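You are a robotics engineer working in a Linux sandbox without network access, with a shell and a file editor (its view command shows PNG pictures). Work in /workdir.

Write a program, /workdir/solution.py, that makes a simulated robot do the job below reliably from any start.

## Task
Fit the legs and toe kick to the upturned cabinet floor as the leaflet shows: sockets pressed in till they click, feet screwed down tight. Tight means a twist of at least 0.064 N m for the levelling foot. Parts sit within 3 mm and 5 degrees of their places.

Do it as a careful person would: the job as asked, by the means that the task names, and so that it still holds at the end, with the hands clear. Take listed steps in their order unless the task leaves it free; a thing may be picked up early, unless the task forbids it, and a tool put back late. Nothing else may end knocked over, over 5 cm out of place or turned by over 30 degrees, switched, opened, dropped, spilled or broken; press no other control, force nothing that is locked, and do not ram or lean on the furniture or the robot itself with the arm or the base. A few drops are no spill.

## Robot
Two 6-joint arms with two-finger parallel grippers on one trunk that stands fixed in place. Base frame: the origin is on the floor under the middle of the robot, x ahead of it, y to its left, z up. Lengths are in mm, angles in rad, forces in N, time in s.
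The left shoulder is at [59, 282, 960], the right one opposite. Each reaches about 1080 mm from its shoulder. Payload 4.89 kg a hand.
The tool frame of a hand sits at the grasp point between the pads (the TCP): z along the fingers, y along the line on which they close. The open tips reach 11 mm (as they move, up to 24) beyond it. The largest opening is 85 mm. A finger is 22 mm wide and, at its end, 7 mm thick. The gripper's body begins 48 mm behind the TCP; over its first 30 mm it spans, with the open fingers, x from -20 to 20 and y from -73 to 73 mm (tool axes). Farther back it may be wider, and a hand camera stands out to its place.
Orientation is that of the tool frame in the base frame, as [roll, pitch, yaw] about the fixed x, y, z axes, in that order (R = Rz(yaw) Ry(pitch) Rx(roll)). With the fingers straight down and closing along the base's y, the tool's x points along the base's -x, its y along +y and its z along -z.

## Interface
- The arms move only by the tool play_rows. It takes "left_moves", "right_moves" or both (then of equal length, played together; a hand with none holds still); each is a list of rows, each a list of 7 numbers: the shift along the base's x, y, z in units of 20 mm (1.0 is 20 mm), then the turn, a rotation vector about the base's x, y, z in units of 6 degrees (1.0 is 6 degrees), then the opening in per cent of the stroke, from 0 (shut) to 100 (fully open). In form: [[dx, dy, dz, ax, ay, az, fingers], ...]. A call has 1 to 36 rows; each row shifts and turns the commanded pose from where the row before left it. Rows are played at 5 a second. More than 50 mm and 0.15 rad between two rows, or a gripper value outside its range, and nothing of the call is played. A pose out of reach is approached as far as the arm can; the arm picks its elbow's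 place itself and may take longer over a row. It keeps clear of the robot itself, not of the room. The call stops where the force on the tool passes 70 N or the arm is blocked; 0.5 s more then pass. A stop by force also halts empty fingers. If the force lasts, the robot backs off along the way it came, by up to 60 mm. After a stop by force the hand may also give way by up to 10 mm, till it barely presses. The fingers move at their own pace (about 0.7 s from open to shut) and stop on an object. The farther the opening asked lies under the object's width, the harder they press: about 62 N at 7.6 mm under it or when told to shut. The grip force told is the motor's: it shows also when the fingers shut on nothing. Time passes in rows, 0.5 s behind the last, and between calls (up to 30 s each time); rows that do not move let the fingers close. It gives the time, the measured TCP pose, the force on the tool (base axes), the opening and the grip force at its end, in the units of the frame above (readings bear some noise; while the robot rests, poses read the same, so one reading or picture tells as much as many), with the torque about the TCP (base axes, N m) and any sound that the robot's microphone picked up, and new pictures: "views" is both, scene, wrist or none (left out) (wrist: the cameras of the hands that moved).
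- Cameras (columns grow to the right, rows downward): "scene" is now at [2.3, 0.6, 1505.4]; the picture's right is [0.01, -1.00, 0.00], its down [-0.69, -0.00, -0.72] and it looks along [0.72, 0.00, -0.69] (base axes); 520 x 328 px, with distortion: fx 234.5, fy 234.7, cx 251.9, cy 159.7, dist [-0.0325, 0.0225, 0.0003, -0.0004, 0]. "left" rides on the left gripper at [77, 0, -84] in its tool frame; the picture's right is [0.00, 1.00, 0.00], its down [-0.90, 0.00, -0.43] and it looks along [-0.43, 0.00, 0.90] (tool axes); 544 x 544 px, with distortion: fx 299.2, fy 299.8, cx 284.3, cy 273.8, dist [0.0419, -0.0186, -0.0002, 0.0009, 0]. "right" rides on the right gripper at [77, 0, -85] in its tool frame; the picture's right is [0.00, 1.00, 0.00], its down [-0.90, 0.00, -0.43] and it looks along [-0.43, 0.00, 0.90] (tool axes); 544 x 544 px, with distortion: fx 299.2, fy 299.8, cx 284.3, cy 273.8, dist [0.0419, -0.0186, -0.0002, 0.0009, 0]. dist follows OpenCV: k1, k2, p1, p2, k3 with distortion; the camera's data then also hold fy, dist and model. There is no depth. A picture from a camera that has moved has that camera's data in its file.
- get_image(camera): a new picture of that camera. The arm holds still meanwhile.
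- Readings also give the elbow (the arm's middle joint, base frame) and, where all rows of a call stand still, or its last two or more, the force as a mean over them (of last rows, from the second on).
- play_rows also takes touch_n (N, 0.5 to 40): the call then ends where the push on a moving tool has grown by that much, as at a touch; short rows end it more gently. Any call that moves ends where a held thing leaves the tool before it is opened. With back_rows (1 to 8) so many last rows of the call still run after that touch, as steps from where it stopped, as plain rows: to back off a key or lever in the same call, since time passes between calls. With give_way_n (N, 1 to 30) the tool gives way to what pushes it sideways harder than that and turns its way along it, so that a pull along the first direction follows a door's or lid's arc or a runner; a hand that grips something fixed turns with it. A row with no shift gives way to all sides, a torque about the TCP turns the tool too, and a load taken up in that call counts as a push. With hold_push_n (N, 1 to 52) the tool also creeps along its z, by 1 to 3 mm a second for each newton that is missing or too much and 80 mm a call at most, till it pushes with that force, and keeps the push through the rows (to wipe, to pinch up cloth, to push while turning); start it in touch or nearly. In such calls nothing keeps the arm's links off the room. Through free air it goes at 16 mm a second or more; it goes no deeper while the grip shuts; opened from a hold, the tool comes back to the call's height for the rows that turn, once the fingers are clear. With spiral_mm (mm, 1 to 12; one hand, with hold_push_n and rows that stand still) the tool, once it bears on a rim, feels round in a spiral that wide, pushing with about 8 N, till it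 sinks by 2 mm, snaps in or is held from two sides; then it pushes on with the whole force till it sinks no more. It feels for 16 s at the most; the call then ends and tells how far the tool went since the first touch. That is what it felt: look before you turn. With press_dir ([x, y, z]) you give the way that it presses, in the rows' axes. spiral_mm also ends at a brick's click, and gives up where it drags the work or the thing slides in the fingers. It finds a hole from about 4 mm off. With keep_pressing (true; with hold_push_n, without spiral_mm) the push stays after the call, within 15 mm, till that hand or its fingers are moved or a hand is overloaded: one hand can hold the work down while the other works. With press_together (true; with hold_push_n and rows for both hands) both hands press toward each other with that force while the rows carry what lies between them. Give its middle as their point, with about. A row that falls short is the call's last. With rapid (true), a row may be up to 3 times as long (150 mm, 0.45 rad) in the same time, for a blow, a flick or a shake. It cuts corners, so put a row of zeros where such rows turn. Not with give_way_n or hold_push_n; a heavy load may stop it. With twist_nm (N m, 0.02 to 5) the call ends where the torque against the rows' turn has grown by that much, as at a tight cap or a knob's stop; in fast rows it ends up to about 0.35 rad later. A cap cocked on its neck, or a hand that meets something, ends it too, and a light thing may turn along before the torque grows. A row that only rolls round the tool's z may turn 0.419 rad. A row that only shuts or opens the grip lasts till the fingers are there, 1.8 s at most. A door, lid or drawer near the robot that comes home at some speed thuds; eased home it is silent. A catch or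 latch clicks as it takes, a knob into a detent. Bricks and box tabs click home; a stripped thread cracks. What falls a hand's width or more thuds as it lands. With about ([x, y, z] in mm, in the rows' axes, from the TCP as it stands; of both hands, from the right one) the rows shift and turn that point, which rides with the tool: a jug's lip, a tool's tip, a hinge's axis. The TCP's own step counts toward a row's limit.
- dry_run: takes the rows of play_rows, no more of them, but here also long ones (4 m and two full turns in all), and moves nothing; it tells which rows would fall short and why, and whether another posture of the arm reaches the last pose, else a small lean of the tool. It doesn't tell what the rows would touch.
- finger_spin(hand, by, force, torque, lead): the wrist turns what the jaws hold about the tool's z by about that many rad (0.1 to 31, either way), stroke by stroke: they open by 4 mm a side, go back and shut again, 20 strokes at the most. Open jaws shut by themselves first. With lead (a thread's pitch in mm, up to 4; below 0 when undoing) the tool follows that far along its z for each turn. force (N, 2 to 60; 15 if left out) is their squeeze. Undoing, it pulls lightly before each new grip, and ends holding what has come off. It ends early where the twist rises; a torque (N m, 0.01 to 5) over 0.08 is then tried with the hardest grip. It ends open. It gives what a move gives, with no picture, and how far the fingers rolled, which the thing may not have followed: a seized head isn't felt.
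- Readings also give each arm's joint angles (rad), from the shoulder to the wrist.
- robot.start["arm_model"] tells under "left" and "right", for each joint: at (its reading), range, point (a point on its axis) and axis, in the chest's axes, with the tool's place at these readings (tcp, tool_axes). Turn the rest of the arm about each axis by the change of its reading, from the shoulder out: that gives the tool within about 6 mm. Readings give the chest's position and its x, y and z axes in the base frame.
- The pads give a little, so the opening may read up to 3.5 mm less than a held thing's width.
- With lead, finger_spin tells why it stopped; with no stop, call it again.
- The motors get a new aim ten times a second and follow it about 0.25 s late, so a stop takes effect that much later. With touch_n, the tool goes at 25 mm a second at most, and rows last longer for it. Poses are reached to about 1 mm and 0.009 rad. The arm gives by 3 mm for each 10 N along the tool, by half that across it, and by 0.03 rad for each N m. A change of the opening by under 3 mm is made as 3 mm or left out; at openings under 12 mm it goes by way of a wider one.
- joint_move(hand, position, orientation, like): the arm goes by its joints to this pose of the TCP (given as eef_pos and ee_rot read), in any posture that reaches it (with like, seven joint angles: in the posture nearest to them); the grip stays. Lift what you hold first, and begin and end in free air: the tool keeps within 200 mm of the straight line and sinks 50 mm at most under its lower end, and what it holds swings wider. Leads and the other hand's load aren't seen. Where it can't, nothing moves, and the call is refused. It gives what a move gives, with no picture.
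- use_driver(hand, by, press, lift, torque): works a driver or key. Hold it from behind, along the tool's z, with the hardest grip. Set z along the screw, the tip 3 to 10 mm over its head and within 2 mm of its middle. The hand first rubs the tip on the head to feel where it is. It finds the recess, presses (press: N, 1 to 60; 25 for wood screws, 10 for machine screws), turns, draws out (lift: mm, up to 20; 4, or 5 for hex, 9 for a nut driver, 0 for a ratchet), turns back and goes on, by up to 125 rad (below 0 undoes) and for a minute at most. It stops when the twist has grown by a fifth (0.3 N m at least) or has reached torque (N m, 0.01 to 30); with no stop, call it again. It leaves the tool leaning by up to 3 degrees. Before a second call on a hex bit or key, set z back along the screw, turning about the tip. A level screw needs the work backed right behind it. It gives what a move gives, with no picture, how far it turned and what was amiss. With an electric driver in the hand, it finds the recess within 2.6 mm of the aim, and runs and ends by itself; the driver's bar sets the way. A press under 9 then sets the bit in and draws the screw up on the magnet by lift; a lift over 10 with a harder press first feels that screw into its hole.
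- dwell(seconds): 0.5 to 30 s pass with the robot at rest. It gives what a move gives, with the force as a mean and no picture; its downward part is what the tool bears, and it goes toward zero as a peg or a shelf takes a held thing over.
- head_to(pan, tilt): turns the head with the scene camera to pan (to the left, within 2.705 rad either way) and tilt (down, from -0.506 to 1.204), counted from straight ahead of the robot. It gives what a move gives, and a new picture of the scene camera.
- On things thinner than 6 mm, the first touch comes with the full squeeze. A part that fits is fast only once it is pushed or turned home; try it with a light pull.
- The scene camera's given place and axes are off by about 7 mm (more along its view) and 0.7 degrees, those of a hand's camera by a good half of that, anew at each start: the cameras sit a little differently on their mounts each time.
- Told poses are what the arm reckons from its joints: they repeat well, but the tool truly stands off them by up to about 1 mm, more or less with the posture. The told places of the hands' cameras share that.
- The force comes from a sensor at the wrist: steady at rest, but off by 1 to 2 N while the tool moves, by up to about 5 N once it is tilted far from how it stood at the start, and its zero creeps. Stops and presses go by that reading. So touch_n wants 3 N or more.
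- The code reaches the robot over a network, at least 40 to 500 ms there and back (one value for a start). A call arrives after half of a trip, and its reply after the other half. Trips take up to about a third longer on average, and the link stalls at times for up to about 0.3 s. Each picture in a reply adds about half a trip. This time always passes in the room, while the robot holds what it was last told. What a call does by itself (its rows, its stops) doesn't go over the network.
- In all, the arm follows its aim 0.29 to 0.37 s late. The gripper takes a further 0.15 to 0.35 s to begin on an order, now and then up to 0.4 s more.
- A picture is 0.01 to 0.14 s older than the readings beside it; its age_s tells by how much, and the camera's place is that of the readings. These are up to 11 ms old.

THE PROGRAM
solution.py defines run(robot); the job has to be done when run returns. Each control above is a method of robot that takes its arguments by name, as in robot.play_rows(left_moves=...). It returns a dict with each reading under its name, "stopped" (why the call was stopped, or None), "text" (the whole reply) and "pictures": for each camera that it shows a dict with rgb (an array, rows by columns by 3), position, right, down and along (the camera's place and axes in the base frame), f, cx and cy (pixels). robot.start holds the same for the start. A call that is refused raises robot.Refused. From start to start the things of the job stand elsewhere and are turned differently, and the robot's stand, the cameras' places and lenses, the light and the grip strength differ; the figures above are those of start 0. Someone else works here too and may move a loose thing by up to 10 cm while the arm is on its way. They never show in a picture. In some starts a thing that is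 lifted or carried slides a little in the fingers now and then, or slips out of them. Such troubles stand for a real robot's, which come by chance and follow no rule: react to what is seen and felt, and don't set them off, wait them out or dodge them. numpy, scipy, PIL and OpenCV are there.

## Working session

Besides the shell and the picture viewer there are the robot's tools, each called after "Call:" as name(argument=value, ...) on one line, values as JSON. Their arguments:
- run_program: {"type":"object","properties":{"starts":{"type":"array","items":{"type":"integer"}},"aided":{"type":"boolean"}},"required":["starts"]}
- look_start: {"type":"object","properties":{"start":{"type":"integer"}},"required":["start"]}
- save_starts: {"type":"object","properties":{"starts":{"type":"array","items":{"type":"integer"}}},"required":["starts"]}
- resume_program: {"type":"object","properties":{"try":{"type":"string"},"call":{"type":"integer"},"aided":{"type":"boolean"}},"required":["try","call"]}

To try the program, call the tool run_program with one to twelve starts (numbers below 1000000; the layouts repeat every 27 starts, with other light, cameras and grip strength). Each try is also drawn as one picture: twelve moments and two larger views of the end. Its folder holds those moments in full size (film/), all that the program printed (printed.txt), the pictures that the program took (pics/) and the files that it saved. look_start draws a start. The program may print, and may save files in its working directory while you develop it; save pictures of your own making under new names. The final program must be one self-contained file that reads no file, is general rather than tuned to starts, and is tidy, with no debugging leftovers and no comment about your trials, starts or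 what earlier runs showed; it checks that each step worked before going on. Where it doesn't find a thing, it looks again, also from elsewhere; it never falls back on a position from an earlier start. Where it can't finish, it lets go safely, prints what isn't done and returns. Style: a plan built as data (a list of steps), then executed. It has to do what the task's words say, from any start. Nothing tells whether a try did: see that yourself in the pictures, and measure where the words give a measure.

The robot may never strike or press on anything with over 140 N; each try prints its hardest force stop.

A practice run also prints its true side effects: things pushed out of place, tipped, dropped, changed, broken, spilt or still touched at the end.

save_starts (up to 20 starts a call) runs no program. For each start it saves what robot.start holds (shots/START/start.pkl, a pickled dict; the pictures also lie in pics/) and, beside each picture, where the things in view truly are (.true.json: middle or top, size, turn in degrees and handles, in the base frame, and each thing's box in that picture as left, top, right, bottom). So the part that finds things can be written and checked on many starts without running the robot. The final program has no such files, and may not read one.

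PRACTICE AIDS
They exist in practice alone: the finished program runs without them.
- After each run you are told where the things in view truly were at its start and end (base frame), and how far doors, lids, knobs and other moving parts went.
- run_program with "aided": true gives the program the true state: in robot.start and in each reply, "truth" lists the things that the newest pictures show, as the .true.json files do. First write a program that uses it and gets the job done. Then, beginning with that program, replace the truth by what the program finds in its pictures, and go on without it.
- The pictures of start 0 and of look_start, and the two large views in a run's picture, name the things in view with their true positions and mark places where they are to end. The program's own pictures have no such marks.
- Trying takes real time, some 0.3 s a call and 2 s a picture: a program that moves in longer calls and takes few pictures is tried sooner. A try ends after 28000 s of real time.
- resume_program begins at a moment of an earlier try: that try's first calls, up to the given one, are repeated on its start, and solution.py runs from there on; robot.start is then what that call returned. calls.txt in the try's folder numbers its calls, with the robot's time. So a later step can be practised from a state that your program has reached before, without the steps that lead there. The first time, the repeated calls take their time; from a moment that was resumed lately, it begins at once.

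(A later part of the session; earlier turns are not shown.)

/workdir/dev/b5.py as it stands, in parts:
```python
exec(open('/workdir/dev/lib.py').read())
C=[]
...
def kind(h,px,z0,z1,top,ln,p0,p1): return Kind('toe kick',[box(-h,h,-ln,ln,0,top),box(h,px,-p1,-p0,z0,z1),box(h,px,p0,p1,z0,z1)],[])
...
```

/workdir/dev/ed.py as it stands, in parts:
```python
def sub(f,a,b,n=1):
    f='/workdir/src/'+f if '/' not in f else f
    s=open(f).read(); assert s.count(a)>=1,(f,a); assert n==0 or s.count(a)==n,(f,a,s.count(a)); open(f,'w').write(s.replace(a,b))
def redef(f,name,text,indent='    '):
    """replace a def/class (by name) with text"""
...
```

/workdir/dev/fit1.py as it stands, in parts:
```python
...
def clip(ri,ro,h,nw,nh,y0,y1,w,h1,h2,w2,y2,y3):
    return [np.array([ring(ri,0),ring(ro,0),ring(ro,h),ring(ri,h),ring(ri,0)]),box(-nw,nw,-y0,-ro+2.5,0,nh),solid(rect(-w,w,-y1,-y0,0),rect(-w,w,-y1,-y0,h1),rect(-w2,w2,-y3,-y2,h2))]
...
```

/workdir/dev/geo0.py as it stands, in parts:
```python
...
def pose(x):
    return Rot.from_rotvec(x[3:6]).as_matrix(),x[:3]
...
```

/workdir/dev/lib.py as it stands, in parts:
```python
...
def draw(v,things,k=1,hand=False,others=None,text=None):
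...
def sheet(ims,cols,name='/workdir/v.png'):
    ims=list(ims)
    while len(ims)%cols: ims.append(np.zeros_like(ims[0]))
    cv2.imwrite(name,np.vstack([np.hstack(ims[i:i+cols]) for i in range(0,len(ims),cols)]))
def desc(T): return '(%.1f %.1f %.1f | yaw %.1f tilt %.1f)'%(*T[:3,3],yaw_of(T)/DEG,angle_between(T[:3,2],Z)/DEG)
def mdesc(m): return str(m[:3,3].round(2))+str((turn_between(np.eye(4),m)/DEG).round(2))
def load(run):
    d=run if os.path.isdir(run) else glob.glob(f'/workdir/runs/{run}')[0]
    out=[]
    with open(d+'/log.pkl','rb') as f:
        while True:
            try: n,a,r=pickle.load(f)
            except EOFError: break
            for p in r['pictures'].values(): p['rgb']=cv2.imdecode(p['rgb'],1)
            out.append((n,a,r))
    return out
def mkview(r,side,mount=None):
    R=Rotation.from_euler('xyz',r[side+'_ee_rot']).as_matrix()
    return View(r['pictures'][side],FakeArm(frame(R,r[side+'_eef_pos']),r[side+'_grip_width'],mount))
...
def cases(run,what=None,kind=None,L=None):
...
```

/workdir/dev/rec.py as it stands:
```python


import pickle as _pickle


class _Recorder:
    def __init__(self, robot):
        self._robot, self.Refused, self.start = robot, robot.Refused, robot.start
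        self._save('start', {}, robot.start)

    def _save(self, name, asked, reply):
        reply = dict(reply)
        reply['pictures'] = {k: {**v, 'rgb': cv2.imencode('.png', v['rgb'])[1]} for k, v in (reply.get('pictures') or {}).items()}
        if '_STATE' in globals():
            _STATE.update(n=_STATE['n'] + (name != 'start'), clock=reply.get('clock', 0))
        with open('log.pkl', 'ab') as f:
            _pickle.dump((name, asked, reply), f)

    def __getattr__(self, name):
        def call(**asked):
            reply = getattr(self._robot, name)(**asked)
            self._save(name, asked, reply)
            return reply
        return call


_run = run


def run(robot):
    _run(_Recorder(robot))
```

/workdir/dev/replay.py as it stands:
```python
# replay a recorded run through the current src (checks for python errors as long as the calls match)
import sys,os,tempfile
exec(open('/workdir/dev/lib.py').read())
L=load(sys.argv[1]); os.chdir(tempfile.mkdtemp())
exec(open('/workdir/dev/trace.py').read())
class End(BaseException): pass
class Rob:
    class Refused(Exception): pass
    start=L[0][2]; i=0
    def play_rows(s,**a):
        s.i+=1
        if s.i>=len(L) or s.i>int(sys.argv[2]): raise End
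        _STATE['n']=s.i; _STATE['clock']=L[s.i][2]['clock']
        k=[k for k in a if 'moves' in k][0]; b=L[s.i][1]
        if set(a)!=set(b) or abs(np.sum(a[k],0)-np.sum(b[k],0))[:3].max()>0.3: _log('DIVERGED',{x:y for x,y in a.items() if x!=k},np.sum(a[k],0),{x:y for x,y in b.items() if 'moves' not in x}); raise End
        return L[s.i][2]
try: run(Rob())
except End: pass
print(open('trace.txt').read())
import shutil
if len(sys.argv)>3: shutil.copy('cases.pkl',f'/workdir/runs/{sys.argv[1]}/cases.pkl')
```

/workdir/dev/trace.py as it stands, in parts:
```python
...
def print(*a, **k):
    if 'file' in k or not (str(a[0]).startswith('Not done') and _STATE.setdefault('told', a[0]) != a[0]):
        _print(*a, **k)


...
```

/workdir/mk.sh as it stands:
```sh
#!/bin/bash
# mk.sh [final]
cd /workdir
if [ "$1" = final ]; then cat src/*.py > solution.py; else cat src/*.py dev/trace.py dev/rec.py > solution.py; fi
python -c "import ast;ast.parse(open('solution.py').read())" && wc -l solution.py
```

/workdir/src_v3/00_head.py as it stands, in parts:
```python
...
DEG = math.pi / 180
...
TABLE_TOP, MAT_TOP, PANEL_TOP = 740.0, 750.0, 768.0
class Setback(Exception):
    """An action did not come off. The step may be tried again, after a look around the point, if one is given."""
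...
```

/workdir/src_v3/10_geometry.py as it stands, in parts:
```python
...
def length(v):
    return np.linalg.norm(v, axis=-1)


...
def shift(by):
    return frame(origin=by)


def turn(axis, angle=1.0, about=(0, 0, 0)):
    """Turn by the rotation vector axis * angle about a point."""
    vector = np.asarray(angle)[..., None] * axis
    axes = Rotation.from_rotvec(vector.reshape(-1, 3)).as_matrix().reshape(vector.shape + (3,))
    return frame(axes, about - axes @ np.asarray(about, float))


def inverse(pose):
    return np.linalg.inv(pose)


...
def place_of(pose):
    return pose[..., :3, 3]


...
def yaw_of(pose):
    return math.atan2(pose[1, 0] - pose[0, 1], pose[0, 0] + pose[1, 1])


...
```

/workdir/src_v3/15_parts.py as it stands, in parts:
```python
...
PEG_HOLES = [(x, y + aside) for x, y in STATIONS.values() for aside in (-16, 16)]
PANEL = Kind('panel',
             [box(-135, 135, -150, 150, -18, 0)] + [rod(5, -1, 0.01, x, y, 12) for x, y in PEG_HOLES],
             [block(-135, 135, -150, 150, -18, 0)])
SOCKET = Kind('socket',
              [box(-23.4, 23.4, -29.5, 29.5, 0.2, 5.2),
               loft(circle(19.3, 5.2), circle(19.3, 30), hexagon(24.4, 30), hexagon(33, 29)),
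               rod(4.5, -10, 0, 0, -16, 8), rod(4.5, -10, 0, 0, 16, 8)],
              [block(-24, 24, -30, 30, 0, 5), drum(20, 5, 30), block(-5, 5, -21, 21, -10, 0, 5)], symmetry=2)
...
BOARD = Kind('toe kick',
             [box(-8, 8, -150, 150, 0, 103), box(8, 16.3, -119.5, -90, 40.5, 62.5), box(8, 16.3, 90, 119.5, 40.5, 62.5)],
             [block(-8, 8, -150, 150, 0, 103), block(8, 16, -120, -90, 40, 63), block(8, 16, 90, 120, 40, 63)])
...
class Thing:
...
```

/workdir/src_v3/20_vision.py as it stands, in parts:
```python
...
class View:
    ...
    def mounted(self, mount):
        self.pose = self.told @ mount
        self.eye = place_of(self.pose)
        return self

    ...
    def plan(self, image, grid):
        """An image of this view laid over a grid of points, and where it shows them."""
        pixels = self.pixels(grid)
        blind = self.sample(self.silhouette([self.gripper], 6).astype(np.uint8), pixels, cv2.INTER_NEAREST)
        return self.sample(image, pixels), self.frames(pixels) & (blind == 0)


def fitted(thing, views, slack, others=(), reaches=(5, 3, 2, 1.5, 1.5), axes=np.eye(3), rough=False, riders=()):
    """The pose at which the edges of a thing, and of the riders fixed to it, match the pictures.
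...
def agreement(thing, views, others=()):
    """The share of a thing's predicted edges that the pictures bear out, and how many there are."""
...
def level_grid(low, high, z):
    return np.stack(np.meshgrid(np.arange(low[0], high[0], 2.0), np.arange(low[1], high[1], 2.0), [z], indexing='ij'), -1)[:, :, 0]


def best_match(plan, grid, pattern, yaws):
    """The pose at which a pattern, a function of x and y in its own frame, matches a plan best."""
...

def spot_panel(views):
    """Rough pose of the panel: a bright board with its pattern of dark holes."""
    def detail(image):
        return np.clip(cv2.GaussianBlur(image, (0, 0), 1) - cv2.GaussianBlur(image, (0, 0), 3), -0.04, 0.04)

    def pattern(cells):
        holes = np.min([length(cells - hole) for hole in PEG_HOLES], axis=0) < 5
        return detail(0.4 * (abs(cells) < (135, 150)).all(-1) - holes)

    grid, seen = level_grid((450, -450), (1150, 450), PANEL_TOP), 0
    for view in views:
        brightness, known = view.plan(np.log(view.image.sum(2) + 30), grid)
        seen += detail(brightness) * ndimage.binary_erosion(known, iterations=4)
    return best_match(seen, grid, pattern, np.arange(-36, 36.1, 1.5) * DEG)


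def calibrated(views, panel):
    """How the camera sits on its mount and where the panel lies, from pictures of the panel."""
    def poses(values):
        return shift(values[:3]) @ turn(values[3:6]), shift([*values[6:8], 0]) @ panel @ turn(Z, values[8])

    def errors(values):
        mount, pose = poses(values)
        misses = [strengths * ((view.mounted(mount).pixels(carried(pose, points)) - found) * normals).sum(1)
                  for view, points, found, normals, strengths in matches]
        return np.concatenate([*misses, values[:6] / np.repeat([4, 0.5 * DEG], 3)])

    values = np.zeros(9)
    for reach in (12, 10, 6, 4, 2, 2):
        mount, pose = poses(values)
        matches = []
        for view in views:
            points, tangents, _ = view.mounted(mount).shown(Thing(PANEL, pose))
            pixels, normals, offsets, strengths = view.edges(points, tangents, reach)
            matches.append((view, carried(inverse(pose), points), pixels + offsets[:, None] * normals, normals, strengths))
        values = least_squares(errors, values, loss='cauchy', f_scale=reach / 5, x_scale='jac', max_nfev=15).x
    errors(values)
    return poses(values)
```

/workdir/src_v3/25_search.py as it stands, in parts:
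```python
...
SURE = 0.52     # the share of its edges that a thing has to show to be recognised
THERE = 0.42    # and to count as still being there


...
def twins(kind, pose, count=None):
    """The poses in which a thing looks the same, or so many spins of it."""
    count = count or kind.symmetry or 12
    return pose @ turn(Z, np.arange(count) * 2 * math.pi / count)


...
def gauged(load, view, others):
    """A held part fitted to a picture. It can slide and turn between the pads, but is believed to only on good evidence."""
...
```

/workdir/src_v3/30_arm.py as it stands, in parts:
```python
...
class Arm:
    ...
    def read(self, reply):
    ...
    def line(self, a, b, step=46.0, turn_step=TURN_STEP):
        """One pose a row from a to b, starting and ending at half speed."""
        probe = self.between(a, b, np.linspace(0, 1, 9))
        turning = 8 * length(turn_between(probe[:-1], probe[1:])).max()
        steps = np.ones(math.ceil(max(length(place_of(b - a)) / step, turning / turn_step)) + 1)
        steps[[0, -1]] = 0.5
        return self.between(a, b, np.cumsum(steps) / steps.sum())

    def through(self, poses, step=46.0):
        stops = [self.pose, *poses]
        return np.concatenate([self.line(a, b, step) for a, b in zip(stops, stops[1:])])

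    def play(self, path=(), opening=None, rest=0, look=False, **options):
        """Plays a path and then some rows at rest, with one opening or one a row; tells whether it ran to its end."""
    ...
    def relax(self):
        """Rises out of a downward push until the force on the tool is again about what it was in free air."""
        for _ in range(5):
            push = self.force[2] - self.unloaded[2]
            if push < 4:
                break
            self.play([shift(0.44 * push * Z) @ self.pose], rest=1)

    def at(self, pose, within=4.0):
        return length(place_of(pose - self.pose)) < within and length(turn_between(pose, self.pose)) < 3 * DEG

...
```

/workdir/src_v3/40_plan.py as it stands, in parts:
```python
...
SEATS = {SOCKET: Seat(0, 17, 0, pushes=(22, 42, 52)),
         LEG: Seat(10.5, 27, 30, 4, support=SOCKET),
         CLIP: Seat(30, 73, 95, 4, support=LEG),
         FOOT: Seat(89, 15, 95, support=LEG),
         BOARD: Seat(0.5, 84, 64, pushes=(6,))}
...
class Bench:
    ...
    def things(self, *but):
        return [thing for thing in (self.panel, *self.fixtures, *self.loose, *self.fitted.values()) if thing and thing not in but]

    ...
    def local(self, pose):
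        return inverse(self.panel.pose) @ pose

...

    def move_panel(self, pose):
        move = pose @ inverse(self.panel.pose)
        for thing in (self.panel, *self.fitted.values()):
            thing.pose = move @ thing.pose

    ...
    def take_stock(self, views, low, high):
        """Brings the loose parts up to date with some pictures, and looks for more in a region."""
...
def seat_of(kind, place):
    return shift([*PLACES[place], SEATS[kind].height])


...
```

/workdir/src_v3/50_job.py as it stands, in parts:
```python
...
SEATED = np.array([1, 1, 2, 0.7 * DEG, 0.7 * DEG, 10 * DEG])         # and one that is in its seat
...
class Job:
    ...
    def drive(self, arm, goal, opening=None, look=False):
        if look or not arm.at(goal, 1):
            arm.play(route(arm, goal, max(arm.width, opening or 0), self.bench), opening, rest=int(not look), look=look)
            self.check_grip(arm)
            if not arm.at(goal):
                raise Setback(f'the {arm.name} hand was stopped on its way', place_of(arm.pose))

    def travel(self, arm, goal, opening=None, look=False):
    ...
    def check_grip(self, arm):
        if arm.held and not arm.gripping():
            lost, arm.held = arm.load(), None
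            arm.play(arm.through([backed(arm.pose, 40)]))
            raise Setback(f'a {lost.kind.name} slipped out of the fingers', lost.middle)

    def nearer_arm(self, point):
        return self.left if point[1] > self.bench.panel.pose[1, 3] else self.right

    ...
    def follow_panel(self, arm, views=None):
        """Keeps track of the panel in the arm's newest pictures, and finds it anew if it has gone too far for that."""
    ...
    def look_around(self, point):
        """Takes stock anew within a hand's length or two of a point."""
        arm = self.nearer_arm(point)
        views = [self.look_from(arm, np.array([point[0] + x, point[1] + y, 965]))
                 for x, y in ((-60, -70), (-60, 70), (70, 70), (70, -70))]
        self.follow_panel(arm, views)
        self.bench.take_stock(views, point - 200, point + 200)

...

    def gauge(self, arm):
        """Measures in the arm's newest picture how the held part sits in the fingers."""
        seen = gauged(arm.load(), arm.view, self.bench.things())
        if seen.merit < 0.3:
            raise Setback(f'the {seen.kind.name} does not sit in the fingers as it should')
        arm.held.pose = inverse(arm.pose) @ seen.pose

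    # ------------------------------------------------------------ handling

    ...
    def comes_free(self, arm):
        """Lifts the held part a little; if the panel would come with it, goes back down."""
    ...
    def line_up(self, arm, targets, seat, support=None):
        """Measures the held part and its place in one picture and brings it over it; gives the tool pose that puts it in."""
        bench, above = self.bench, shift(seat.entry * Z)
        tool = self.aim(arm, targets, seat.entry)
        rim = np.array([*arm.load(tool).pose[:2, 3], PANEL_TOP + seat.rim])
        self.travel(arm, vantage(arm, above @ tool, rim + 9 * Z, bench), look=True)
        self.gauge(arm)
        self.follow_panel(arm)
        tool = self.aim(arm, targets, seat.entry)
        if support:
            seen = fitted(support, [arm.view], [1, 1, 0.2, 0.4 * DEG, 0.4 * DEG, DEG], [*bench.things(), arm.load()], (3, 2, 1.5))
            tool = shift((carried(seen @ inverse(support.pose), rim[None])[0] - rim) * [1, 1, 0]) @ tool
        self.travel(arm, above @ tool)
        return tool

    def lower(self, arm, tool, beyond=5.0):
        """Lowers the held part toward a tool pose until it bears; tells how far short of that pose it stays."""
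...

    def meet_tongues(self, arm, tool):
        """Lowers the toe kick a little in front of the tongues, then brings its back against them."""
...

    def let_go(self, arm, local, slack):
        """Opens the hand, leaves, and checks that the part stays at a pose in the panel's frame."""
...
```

View /workdir/v.png

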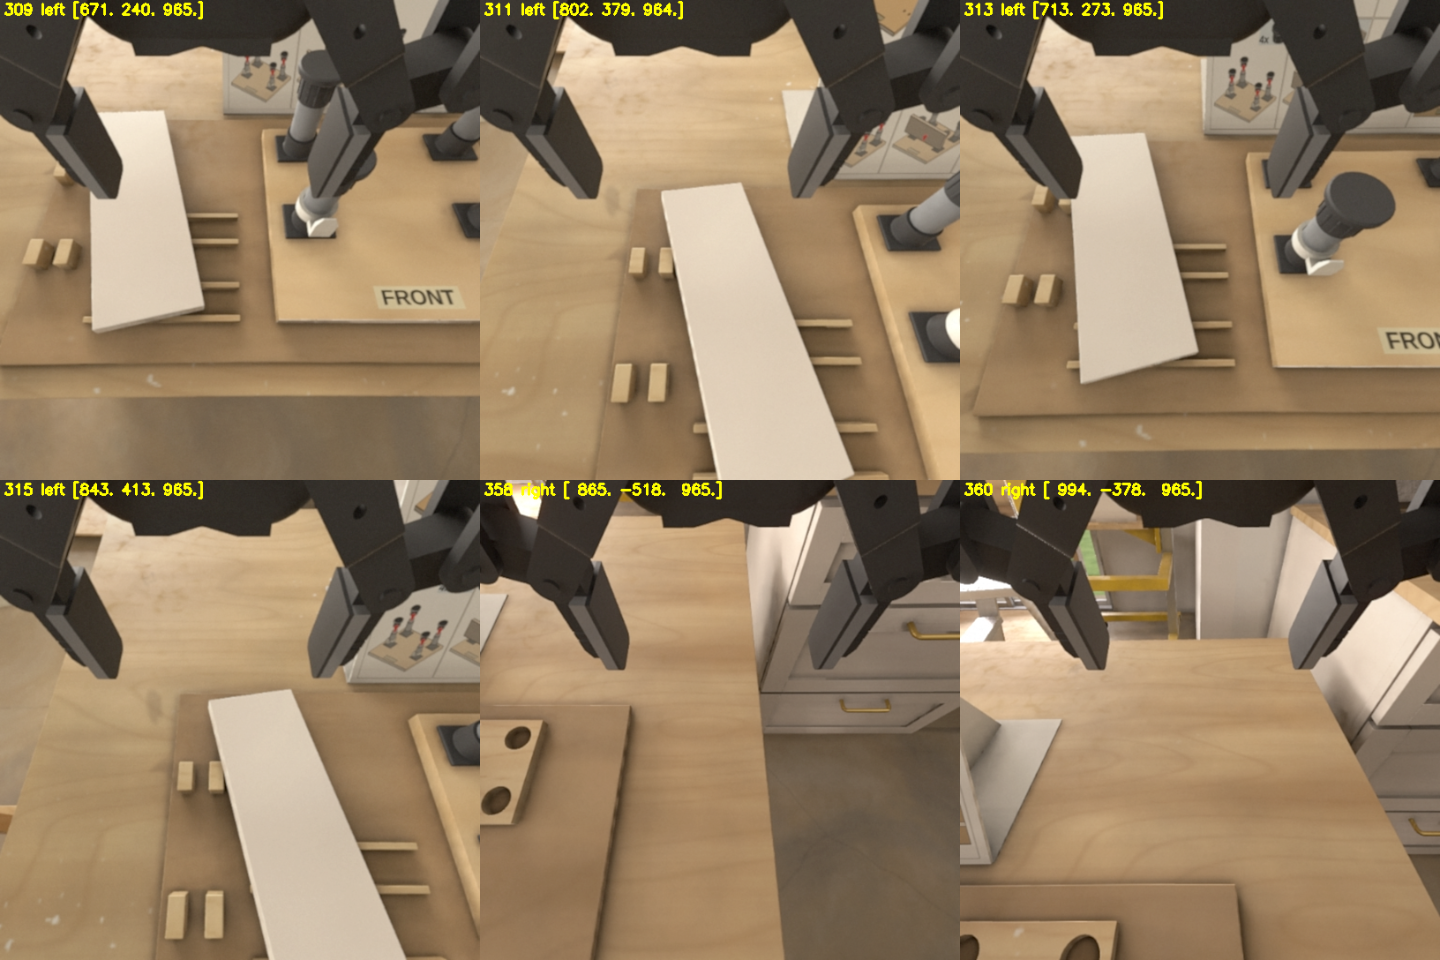

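```bash
cd /workdir && for d in runs/01[2-6]_start*; do grep -B3 -m3 "RECOVER.*slipped" $d/trace.txt | grep -E "lifted|play|lower|gauge|pick|lined" | sed "s/^/${d##*/} /" | cut -c1-130; done; echo; for d in runs/01[2-6]_start*; do awk -v d=${d##*/} '/== /{st=$0; sub(/.*== /,"",st)} /gauge \[/{s=$0; sub(/.*gauge \[/,"",s); sub(/\].*/,"",s); split(s,a," "); if (a[1]^2+a[2]^2+a[3]^2>10) print d, st, $0}' $d/trace.txt | cut -c1-140; done
```

```text
013_start10 [120 344]   lifted w 31.7
013_start10 [121 347]     play 14 {} z 874.6 F [-0.5 -0.1 -0.2] Tz 0.02 w 23.0 stopped in row 10 (right hand): the held thing left
013_start15 [138 402]   lifted w 31.6
013_start15 [139 404]     play 19 {} z 857.7 F [-0.8 -0.9  0.3] Tz -0.07 w 23.2 stopped in row 5 (right hand): the held thing left
014_start43 [68 234]   lifted w 36.0
014_start43 [69 237]     play 17 {} z 891.5 F [-0.2  0.1  0.5] Tz 0.01 w 26.8 stopped in row 9 (left hand): the held thing left th
014_start47 [44 160]   lifted w 36.0
014_start47 [45 162]     play 12 {} z 845.1 F [-0.7  0.   0.4] Tz 0.03 w 24.8 stopped in row 7 (left hand): the held thing left th
014_start50 [150 440]   lifted w 41.9
014_start50 [151 442]     play 22 {} z 901.7 F [ 1.7  0.1 -1.6] Tz 0.04 w 30.7 stopped in row 7 (left hand): the held thing left t
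014_start52 [135 441]   lifted w 40.8
014_start52 [136 443]     play 26 {} z 823.1 F [-0.1  0.7 -0.5] Tz 0.00 w 32.0 stopped in row 6 (left hand): the held thing left t
015_start66 [29 124]   lifted w 35.9
015_start66 [30 126]     play 17 {} z 890.0 F [-0.3  0.  -0.3] Tz -0.02 w 27.2 stopped in row 5 (right hand): the held thing left 
016_start71 [306 956]   lifted w 16.1
016_start71 [307 957]     play 13 {} z 901.7 F [1.1 0.1 0.3] Tz 0.00 w 6.3 stopped in row 5 (left hand): the held thing left the t
016_start78 [60 194]     play 3 {} z 816.6 F [ 0.1  0.4 -0.6] Tz -0.04 w 26.8 stopped in row 3 (left hand): the held thing left th
016_start78 [61 196]   !! pick_up Setback a socket slipped out of the fingers 

012_start2 put in the front right leg [143 414]   gauge [-3.7 -0.  -0.1] [ 0.2  1.9 60.4] merit 0.69
012_start7 press in the rear left socket [45 171]   gauge [ 3.3  1.4 -2. ] [0.3 0.6 0.5] merit 0.52
012_start8 put in the rear left leg [113 348]   gauge [-1.1  0.   3.7] [-2.2 -4.6 -1.3] merit 0.52
013_start10 put in the rear right leg [110 319]   gauge [ 0.5  0.4 -7.7] [0.  0.  3.1] merit 0.66
013_start21 slide the toe kick down on the tongues [286 956]   gauge [ 0.8 -7.5  1.4] [ 0.  -0.4  0.1] merit 0.81
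013_start4 put in the rear left leg [102 316]   gauge [ 1.1 -0.2 -3.9] [ 0. -0. -3.] merit 0.79
014_start32 set on the rear right foot [202 598]   gauge [-3.4  1.4 -3.9] [ 2.5  5.8 -3.3] merit 0.69
014_start43 set on the front right foot [212 650]   gauge [ 2.1 -0.5 -2.9] [ 0.1 -2.6 -4.4] merit 0.73
014_start49 slide the toe kick down on the tongues [301 973]   gauge [ -0.  -19.6   4.9] [-10.3   0.   -0.1] merit 0.78
014_start50 slide on the front right clip [163 479]   gauge [-2.6  1.8 -0.2] [-0.1  0.2  1.3] merit 0.84
014_start52 slide the toe kick down on the tongues [337 1176]   gauge [-0.  -0.4 -5.2] [ 0.1 -0.2  0. ] merit 0.84
016_start58 press in the rear left socket [46 171]   gauge [ 0.7 -3.5 -0.8] [-0.   0.2  0.4] merit 0.65
016_start58 slide the toe kick down on the tongues [312 991]   gauge [-0.6 -0.7 -6.1] [0.  0.4 0.3] merit 0.83
016_start71 set on the rear left foot [175 534]   gauge [ 1.3 -1.8 -3.2] [-3.1 -0.6  2. ] merit 0.71
016_start75 press in the rear right socket [30 128]   gauge [ 2.7 -1.5 -3.4] [-0.  -0.9 -0.4] merit 0.58
016_start75 slide the toe kick down on the tongues [296 923]   gauge [-0.8  1.2 -3.6] [-0.1 -0.3 -0. ] merit 0.80
016_start78 set on the front left foot [223 632]   gauge [-0.4 -0.1 -4.3] [ 0.   0.2 -1.5] merit 0.70
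016_start86 press in the rear left socket [45 171]   gauge [ -0.1   0.5 -11.2] [-0.2  0.1  0.1] merit 0.64
016_start86 set on the front left foot [194 607]   gauge [ 2.6 -0.5 -5.1] [-0.3 -4.  -5.4] merit 0.64
016_start87 put in the front right leg [128 406]   gauge [ -0.6  -0.2 -11.7] [-0.1  0.  -0.9] merit 0.49
```

```bash
cd /workdir && python - <<'E'
exec(open('/workdir/dev/lib.py').read())
L=load('016_start71')
C=cases('016_start71',L=L); mounts={c['side']:c['mount'] for c in C}
grid=level_grid((775-330,30-760),(775+600,30+760),740)
acc=np.zeros(grid.shape); n=np.zeros(grid.shape[:2])
for i in list(range(309,362)):
    r=L[i][2]
    for s in r['pictures']:
        v=mkview(r,s,mounts[s]); im,k=v.plan(v.image,grid)
        w=k/(length(grid-v.eye)**6); acc+=im*w[...,None]; n+=w
im=(acc/np.maximum(n,1e-30)[...,None]).astype(np.uint8)[::-1,::-1,::-1].copy()
im=cv2.resize(im,None,fx=1.5,fy=1.5)
for y in range(-700,701,100): cv2.putText(im,str(y),(int((760-y)*.75)-15,12),0,.4,(0,0,255)); cv2.line(im,(int((760-y)*.75),14),(int((760-y)*.75),30),(0,0,255))
for x in range(-300,600,100): cv2.putText(im,str(x),(0,int((600-x)*.75)),0,.4,(0,0,255)); cv2.line(im,(30,int((600-x)*.75)),(60,int((600-x)*.75)),(0,0,255))
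cv2.imwrite('v.png',im)
E
```

```text
(no output)
```

View /workdir/v.png

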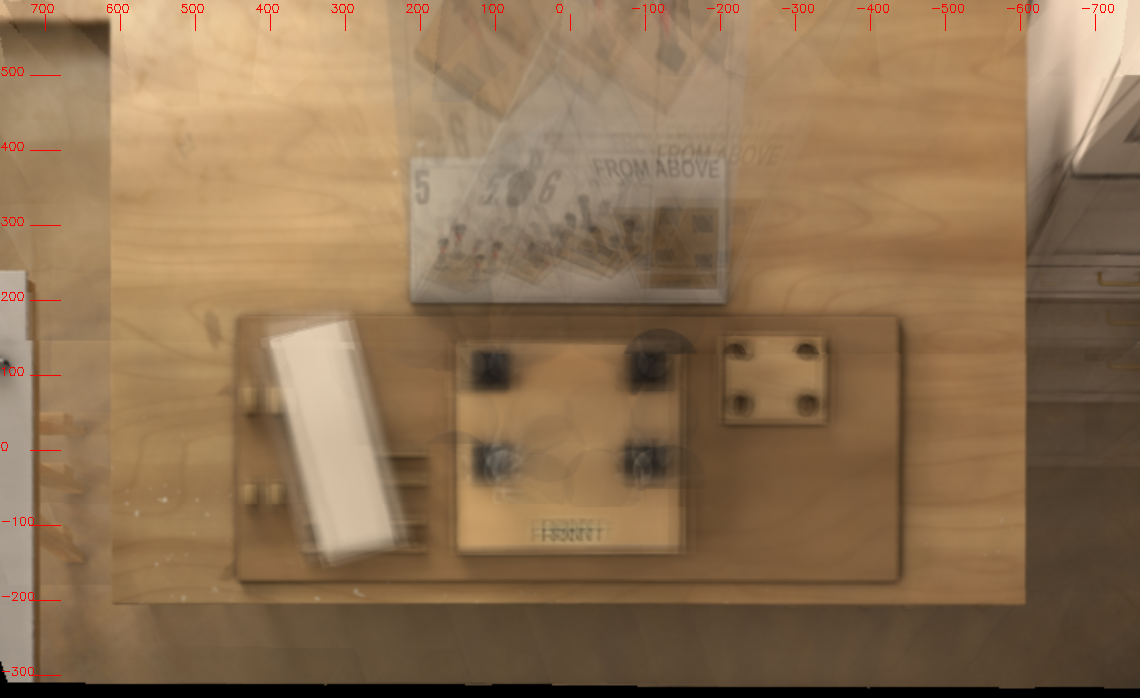

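```bash
cd /workdir
diff -r src src_v3 && echo same; grep -n "def insert" -A32 src/50_job.py
```

```text
same
286:    def insert(self, arm, kind, tool, searching):
287-        """Feels the held part into its seat, if asked to also in a spiral; tells whether it is home."""
288-        def home():
289-            return 'snap' in arm.heard if kind is SOCKET else arm.pose[2, 3] - tool[2, 3] < seat.entered
290-
291-        seat = SEATS[kind]
292-        if kind is BOARD:
293-            self.meet_tongues(arm, tool)
294-        self.lower(arm, tool)
295-        for push in seat.pushes:
296-            if not home():
297-                arm.play(rest=10, hold_push_n=push, press_dir=[0, 0, -1])
298-        arm.relax()
299-        if searching and not home():
300-            arm.play(rest=10, hold_push_n=max(seat.pushes), press_dir=[0, 0, -1], spiral_mm=3)
301-            arm.relax()
302-        self.check_grip(arm)
303-        return home()
304-
305-    def put_in(self, arm, kind, place):
306-        seat, bench = SEATS[kind], self.bench
307-        for searching in (False, True, True):
308-            tool = self.line_up(arm, twins(kind, seat_of(kind, place)), seat, bench.fitted.get((seat.support, place)))
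309-            if self.insert(arm, kind, tool, searching) or not self.comes_free(arm):
310-                return self.let_go(arm, bench.local(arm.load(tool).pose), SEATED)
311-            arm.play(arm.through([shift(seat.entry * Z) @ tool], step=6))
312-            self.check_grip(arm)
313-        raise Setback(f'the {kind.name} does not go in')
314-
315-    def nudge(self, arm, part, move):
316-        """Grips a fitted part, moves it a little within its play and lets go."""
317-        grips, widths, costs = grips_of(part.kind)
318-        tools = np.array([part.pose, move @ part.pose])[:, None] @ grips
```

```bash
cd /workdir && python - <<'E'
exec(open('dev/ed.py').read())
redef('50_job.py','insert','''
    def insert(self, arm, kind, tool, searching):
        """Feels the held part into its seat, if asked to also in a spiral; tells whether it is home."""
        def home():
            return 'snap' in arm.heard if kind is SOCKET else arm.load().pose[2, 3] - PANEL_TOP < seat.height + seat.entered

        seat = SEATS[kind]
        if kind is BOARD:
            self.meet_tongues(arm, tool)
        self.lower(arm, tool)
        for push in seat.pushes:
            if not home():
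                arm.play(rest=10, hold_push_n=push, press_dir=[0, 0, -1])
        arm.relax()
        if not home():      # it may only have slid in the fingers
            arm.play(look=True)
            self.gauge(arm)
        if searching and not home():
            arm.play(rest=10, hold_push_n=max(seat.pushes), press_dir=[0, 0, -1], spiral_mm=3)
            arm.relax()
        self.check_grip(arm)
        return home()
''')
redef('50_job.py','put_in','''
    def put_in(self, arm, kind, place):
        seat, bench = SEATS[kind], self.bench
        for searching in (False, True, True):
            tool = self.line_up(arm, twins(kind, seat_of(kind, place)), seat, bench.fitted.get((seat.support, place)))
            target = bench.local(arm.load(tool).pose)
            if self.insert(arm, kind, tool, searching) or not self.comes_free(arm):
                return self.let_go(arm, target, SEATED)
            arm.play(arm.through([shift((seat.entry + 15) * Z) @ tool], step=6))
            self.check_grip(arm)
        raise Setback(f'the {kind.name} does not go in')
''')
redef('50_job.py','gauge','''
    def gauge(self, arm):
        """Measures in the arm's newest picture how the held part sits in the fingers; tells whether it could."""
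        seen = gauged(arm.load(), arm.view, self.bench.things())
        if seen.merit > HELD:
            arm.held.pose = inverse(arm.pose) @ seen.pose
        return seen.merit > HELD
''')
sub('50_job.py','''        self.gauge(arm)
        self.follow_panel(arm)
''','''        if not self.gauge(arm):
            raise Setback(f'the {arm.held.kind.name} does not sit in the fingers as it should')
        self.follow_panel(arm)
''')
sub('25_search.py','''THERE = 0.42    # and to count as still being there
''','''THERE = 0.42    # to count as still being there
HELD = 0.3      # and to be measured between the fingers
''')
sub('50_job.py','''            if not arm.at(goal):
''','''            if not arm.at(goal):
                arm.play(arm.through([shift(25 * Z) @ arm.pose]))
''')
sub('50_job.py','''        arm = self.nearer_arm(point)
        views = [self.look_from''','''        arm, point = self.nearer_arm(point), self.bench.onto_table(point)
        views = [self.look_from''')
sub('50_job.py','self.bench.take_stock(views, point - 200, point + 200)','self.bench.take_stock(views, *self.bench.onto_table([point - 200, point + 200]))')
sub('40_plan.py','''    def move_panel(self, pose):''','''    def onto_table(self, points):
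        """The nearest points within that part of the table where parts can lie."""
        return np.clip(points, *place_of(self.fixtures[0].pose) + [[-230, -570, -30], [420, 570, 300]])

    def move_panel(self, pose):''')
E
grep -n "lambda s, arm: arm.load().pose" dev/trace.py; ./mk.sh; python dev/replay.py 016_start78 222 | tail -8 | cut -c1-200
```

```text
80:_wrap(Job, 'gauge', lambda s, arm: arm.load().pose,
1786 solution.py
[87 261]   track [ 1.  -0.6 -0. ] [-0.  -0.   0.1] merit 0.68 n 55
[88 264]   lined up lean 0 part (-20.0 105.0 0.0 y0.0 t0.0)
[89 266]   lower short 9.5 F [-0.2  0.2  1.6] stopped in row 6 (le 
[90 269]     play 0 {'hold_push_n': 22, 'press_dir': [0, 0, -1]} z 806.8 F [-5.1  3.  21.9] Tz -0.10 w 38.8  
[91 271]     play 0 {'hold_push_n': 42, 'press_dir': [0, 0, -1]} z 805.9 F [-10.9   7.1  41.6] Tz 0.20 w 38.8  
[92 274]     play 0 {'hold_push_n': 52, 'press_dir': [0, 0, -1]} z 805.8 F [-13.3   7.9  51.5] Tz 0.22 w 38.8  
[95 278] DIVERGED {'views': 'wrist'} [ 0.    0.    0.    0.    0.    0.   95.29] {}
```

```bash
cd /workdir && python - <<'E'
exec(open('/workdir/dev/lib.py').read())
L=load('016_start67')
R=[r for n,a,r in L[1:10] if 'right' in r['pictures']]
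V=[mkview(r,'right') for r in R[:4]]
p0=spot_panel(V[:1]); print(desc(p0))
m,p=calibrated(V,p0); print(mdesc(m),desc(p),agreement(Thing(PANEL,p),V))
sheet([cv2.resize(draw(v,[Thing(PANEL,p)]),(400,400)) for v in V],4)
V=[mkview(r,'right') for r in R[4:8]]
p0=spot_panel(V[:1]); print(desc(p0))
m,p=calibrated(V,p0); print(mdesc(m),desc(p),agreement(Thing(PANEL,p),V))
E
grep -h "  panel (" runs/01[4-6]*/trace.txt | sed 's/.*mount//' | sort -t' ' -k3 | awk '{gsub(/[][]/," "); if ($1^2+$2^2+$3^2>80) print}'
```

```text
(754.0 -20.0 768.0 | yaw 0.0 tilt 0.0)
[ 2.49  1.92 11.27][ 0.79  0.95 -2.66] (756.6 -19.1 768.0 | yaw 3.0 tilt 0.0) (np.float64(0.3129723831772662), np.float64(1012.4000000000001))
(826.0 -30.0 768.0 | yaw 0.0 tilt 0.0)
[ 4.78 -3.22 11.17][0.2  0.13 0.13] (823.9 -20.9 768.0 | yaw 0.1 tilt 0.0) (np.float64(0.9262747582705496), np.float64(944.9999999999999))
    1.9  -5.2 -11.     0.1 -0.4 -0.2 
   -1.3  -3.3 -10.3   -0.2 -0.1 -0.1 
  -2.2 -1.4  8.6    0.1 -0.5  0.4 
   0.5  3.7 -9.9    0.2  0.3 -0.2 
   0.9  6.  12.7   0.  0.2 0.2 
   4.8 -3.2 11.2   0.2 0.1 0.1 
```

View /workdir/v.png

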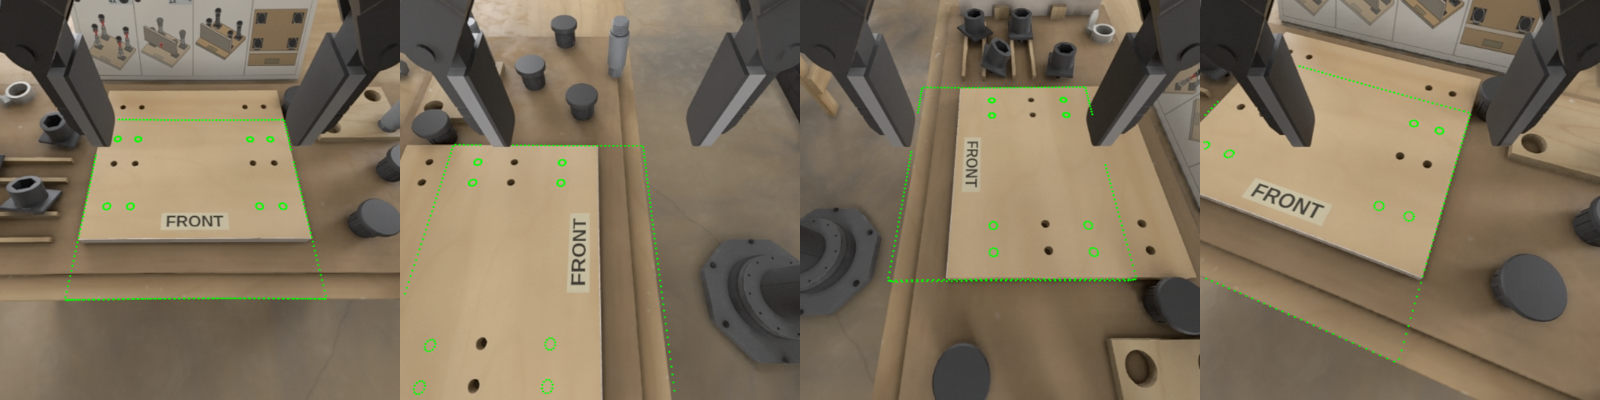

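```bash
cd /workdir && cat > dev/p1.py <<'E'
exec(open('/workdir/dev/lib.py').read())
import re
def first(d,n=22):
    out=[]
    with open(d+'/log.pkl','rb') as f:
        for i in range(n):
            _,a,r=pickle.load(f)
            for p in r['pictures'].values(): p['rgb']=cv2.imdecode(p['rgb'],1)
            out.append(r)
    return out
rng=np.random.default_rng(0)
def variant(views,blur):
    def detail(image):
        return np.clip(cv2.GaussianBlur(image, (0, 0), blur) - cv2.GaussianBlur(image, (0, 0), 3*blur), -0.04, 0.04)
    def pattern(cells):
        holes = np.min([length(cells - hole) for hole in PEG_HOLES], axis=0) < 5
        return detail(0.4 * (abs(cells) < (135, 150)).all(-1) - holes)
    grid, seen = level_grid((450, -450), (1150, 450), PANEL_TOP), 0
    for view in views:
        brightness, known = view.plan(np.log(view.image.sum(2) + 30), grid)
        seen += detail(brightness) * ndimage.binary_erosion(known, iterations=int(4*blur))
    return best_match(seen, grid, pattern, np.arange(-3, 3.1, 1.5) * DEG)
res={}
for d in sorted(glob.glob('/workdir/runs/01[456]_start*')):
    L=first(d); tr=open(d+'/trace.txt').read()
    for side,m in zip(('right','left'),re.findall(r'panel \((\S+) (\S+) .*mount \[(.*)\] \[(.*)\]',tr)):
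        true=np.array([float(m[0]),float(m[1])]); mount=shift(np.array(m[2].split(),float))@turn(np.array(m[3].split(),float)*DEG)
        r=[r for r in L[1:] if side in r['pictures']][0]
        for dz in (-16,-10,10,16):
            v=mkview(r,side,mount@shift([*rng.normal(0,3,2),dz])@turn(rng.normal(0,.3*DEG,3)))
            for b in (1,1.5,2,3):
                res.setdefault((b,dz),[]).append(length(variant([v],b)[:2,3]-true))
for k in sorted(res): e=np.array(res[k]); print(k,len(e),'bad',(e>25).sum(),'median %.1f'%np.median(e),'max good %.1f'%e[e<=25].max())
E
time python dev/p1.py
```

```text
(1, -16) 54 bad 19 median 11.8 max good 22.5
(1, -10) 54 bad 2 median 4.1 max good 11.9
(1, 10) 54 bad 5 median 5.2 max good 10.5
(1, 16) 54 bad 4 median 8.5 max good 16.0
(1.5, -16) 54 bad 4 median 4.9 max good 11.9
(1.5, -10) 54 bad 0 median 3.6 max good 10.1
(1.5, 10) 54 bad 0 median 3.6 max good 9.8
(1.5, 16) 54 bad 0 median 7.1 max good 22.9
(2, -16) 54 bad 1 median 4.7 max good 11.9
(2, -10) 54 bad 0 median 3.8 max good 11.9
(2, 10) 54 bad 0 median 3.6 max good 9.8
(2, 16) 54 bad 0 median 6.5 max good 22.6
(3, -16) 54 bad 0 median 4.8 max good 13.9
(3, -10) 54 bad 0 median 3.8 max good 11.9
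(3, 10) 54 bad 0 median 5.4 max good 12.2
(3, 16) 54 bad 0 median 7.0 max good 19.3
real	1m59.988s
user	1m57.524s
sys	0m2.959s
```

```bash
cd /workdir && python - <<'E'
exec(open('dev/ed.py').read())
sub('25_search.py' if 'def spot_panel' in open('src/25_search.py').read() else '20_vision.py','cv2.GaussianBlur(image, (0, 0), 1) - cv2.GaussianBlur(image, (0, 0), 3)','cv2.GaussianBlur(image, (0, 0), 2.5) - cv2.GaussianBlur(image, (0, 0), 7.5)')
sub('20_vision.py','binary_erosion(known, iterations=4)','binary_erosion(known, iterations=10)')
E
cat > dev/p2.py <<'E'
exec(open('/workdir/dev/p1.py').read().split('res={}')[0])
E_=[]
for d in sorted(glob.glob('/workdir/runs/01[456]_start*')):
    L=first(d,30); tr=open(d+'/trace.txt').read()
    for side,m in zip(('right','left'),re.findall(r'panel \((\S+) (\S+) .*mount \[(.*)\] \[(.*)\]',tr)):
        true=np.array([float(m[0]),float(m[1])]); mount=shift(np.array(m[2].split(),float))@turn(np.array(m[3].split(),float)*DEG)
        R=[r for r in L[1:] if side in r['pictures']][:4]
        dz=rng.choice([-14,14]); M=mount@shift([*rng.normal(0,4,2),dz])@turn(rng.normal(0,.35*DEG,3))
        V=[mkview(r,side) for r in R]
        for v in V: v.told=v.told@M; v.mounted(np.eye(4))
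        p0=spot_panel(V[:1]); mm,p=calibrated(V,p0); a=agreement(Thing(PANEL,p),V)[0]
        E_.append((length(p0[:2,3]-true),yaw_of(p0)/DEG,length(p[:2,3]-true),a))
        if a<0.8 or E_[-1][2]>0.5: print(d[-11:],side,dz,np.array(E_[-1]))
E_=np.array(E_); print(abs(E_).max(0),E_[:,3].min())
E
time python dev/p2.py
```

```text
014_start29 right 14 [7.82 0.   0.56 0.75]
014_start33 left 14 [13.2   3.   14.29  0.36]
016_start54 right 14 [18.3  -1.5  10.21  0.35]
016_start55 right 14 [14.02 -1.5   5.35  0.37]
016_start69 right 14 [6.6  1.5  4.12 0.35]
[18.3   3.   14.29  0.94] 0.3456097618206597
real	1m19.165s
user	1m33.721s
sys	0m0.305s
```

```bash
cd /workdir && sed -i 's/for reach in (12, 10, 6, 4, 2, 2):/for reach in (24, 24, 16, 10, 6, 4, 2, 2):/' src/20_vision.py && time python dev/p2.py && sed 's/default_rng(0)/default_rng(1)/' -i dev/p1.py && python dev/p2.py
```

```text
016_start54 right 14 [18.3  -1.5   4.84  0.34]
[18.3   3.    4.84  0.94] 0.3430952126533217
[19.16  1.5   0.25  0.94] 0.8419978122153805
real	1m21.797s
user	1m39.401s
sys	0m0.291s
```

```bash
cd /workdir && ./mk.sh && python dev/replay.py 016_start54 45 | tail -4 | cut -c1-200
```

```text
1786 solution.py
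[44 161]   lifted w 36.0
[45 164]   gauge [0.1 0.8 0.1] [ 0.1  0.1 -0.2] merit 0.67
[45 164]   track [0.2 0.6 0.1] [-0.  -0.   0.1] merit 0.77 n 82
```

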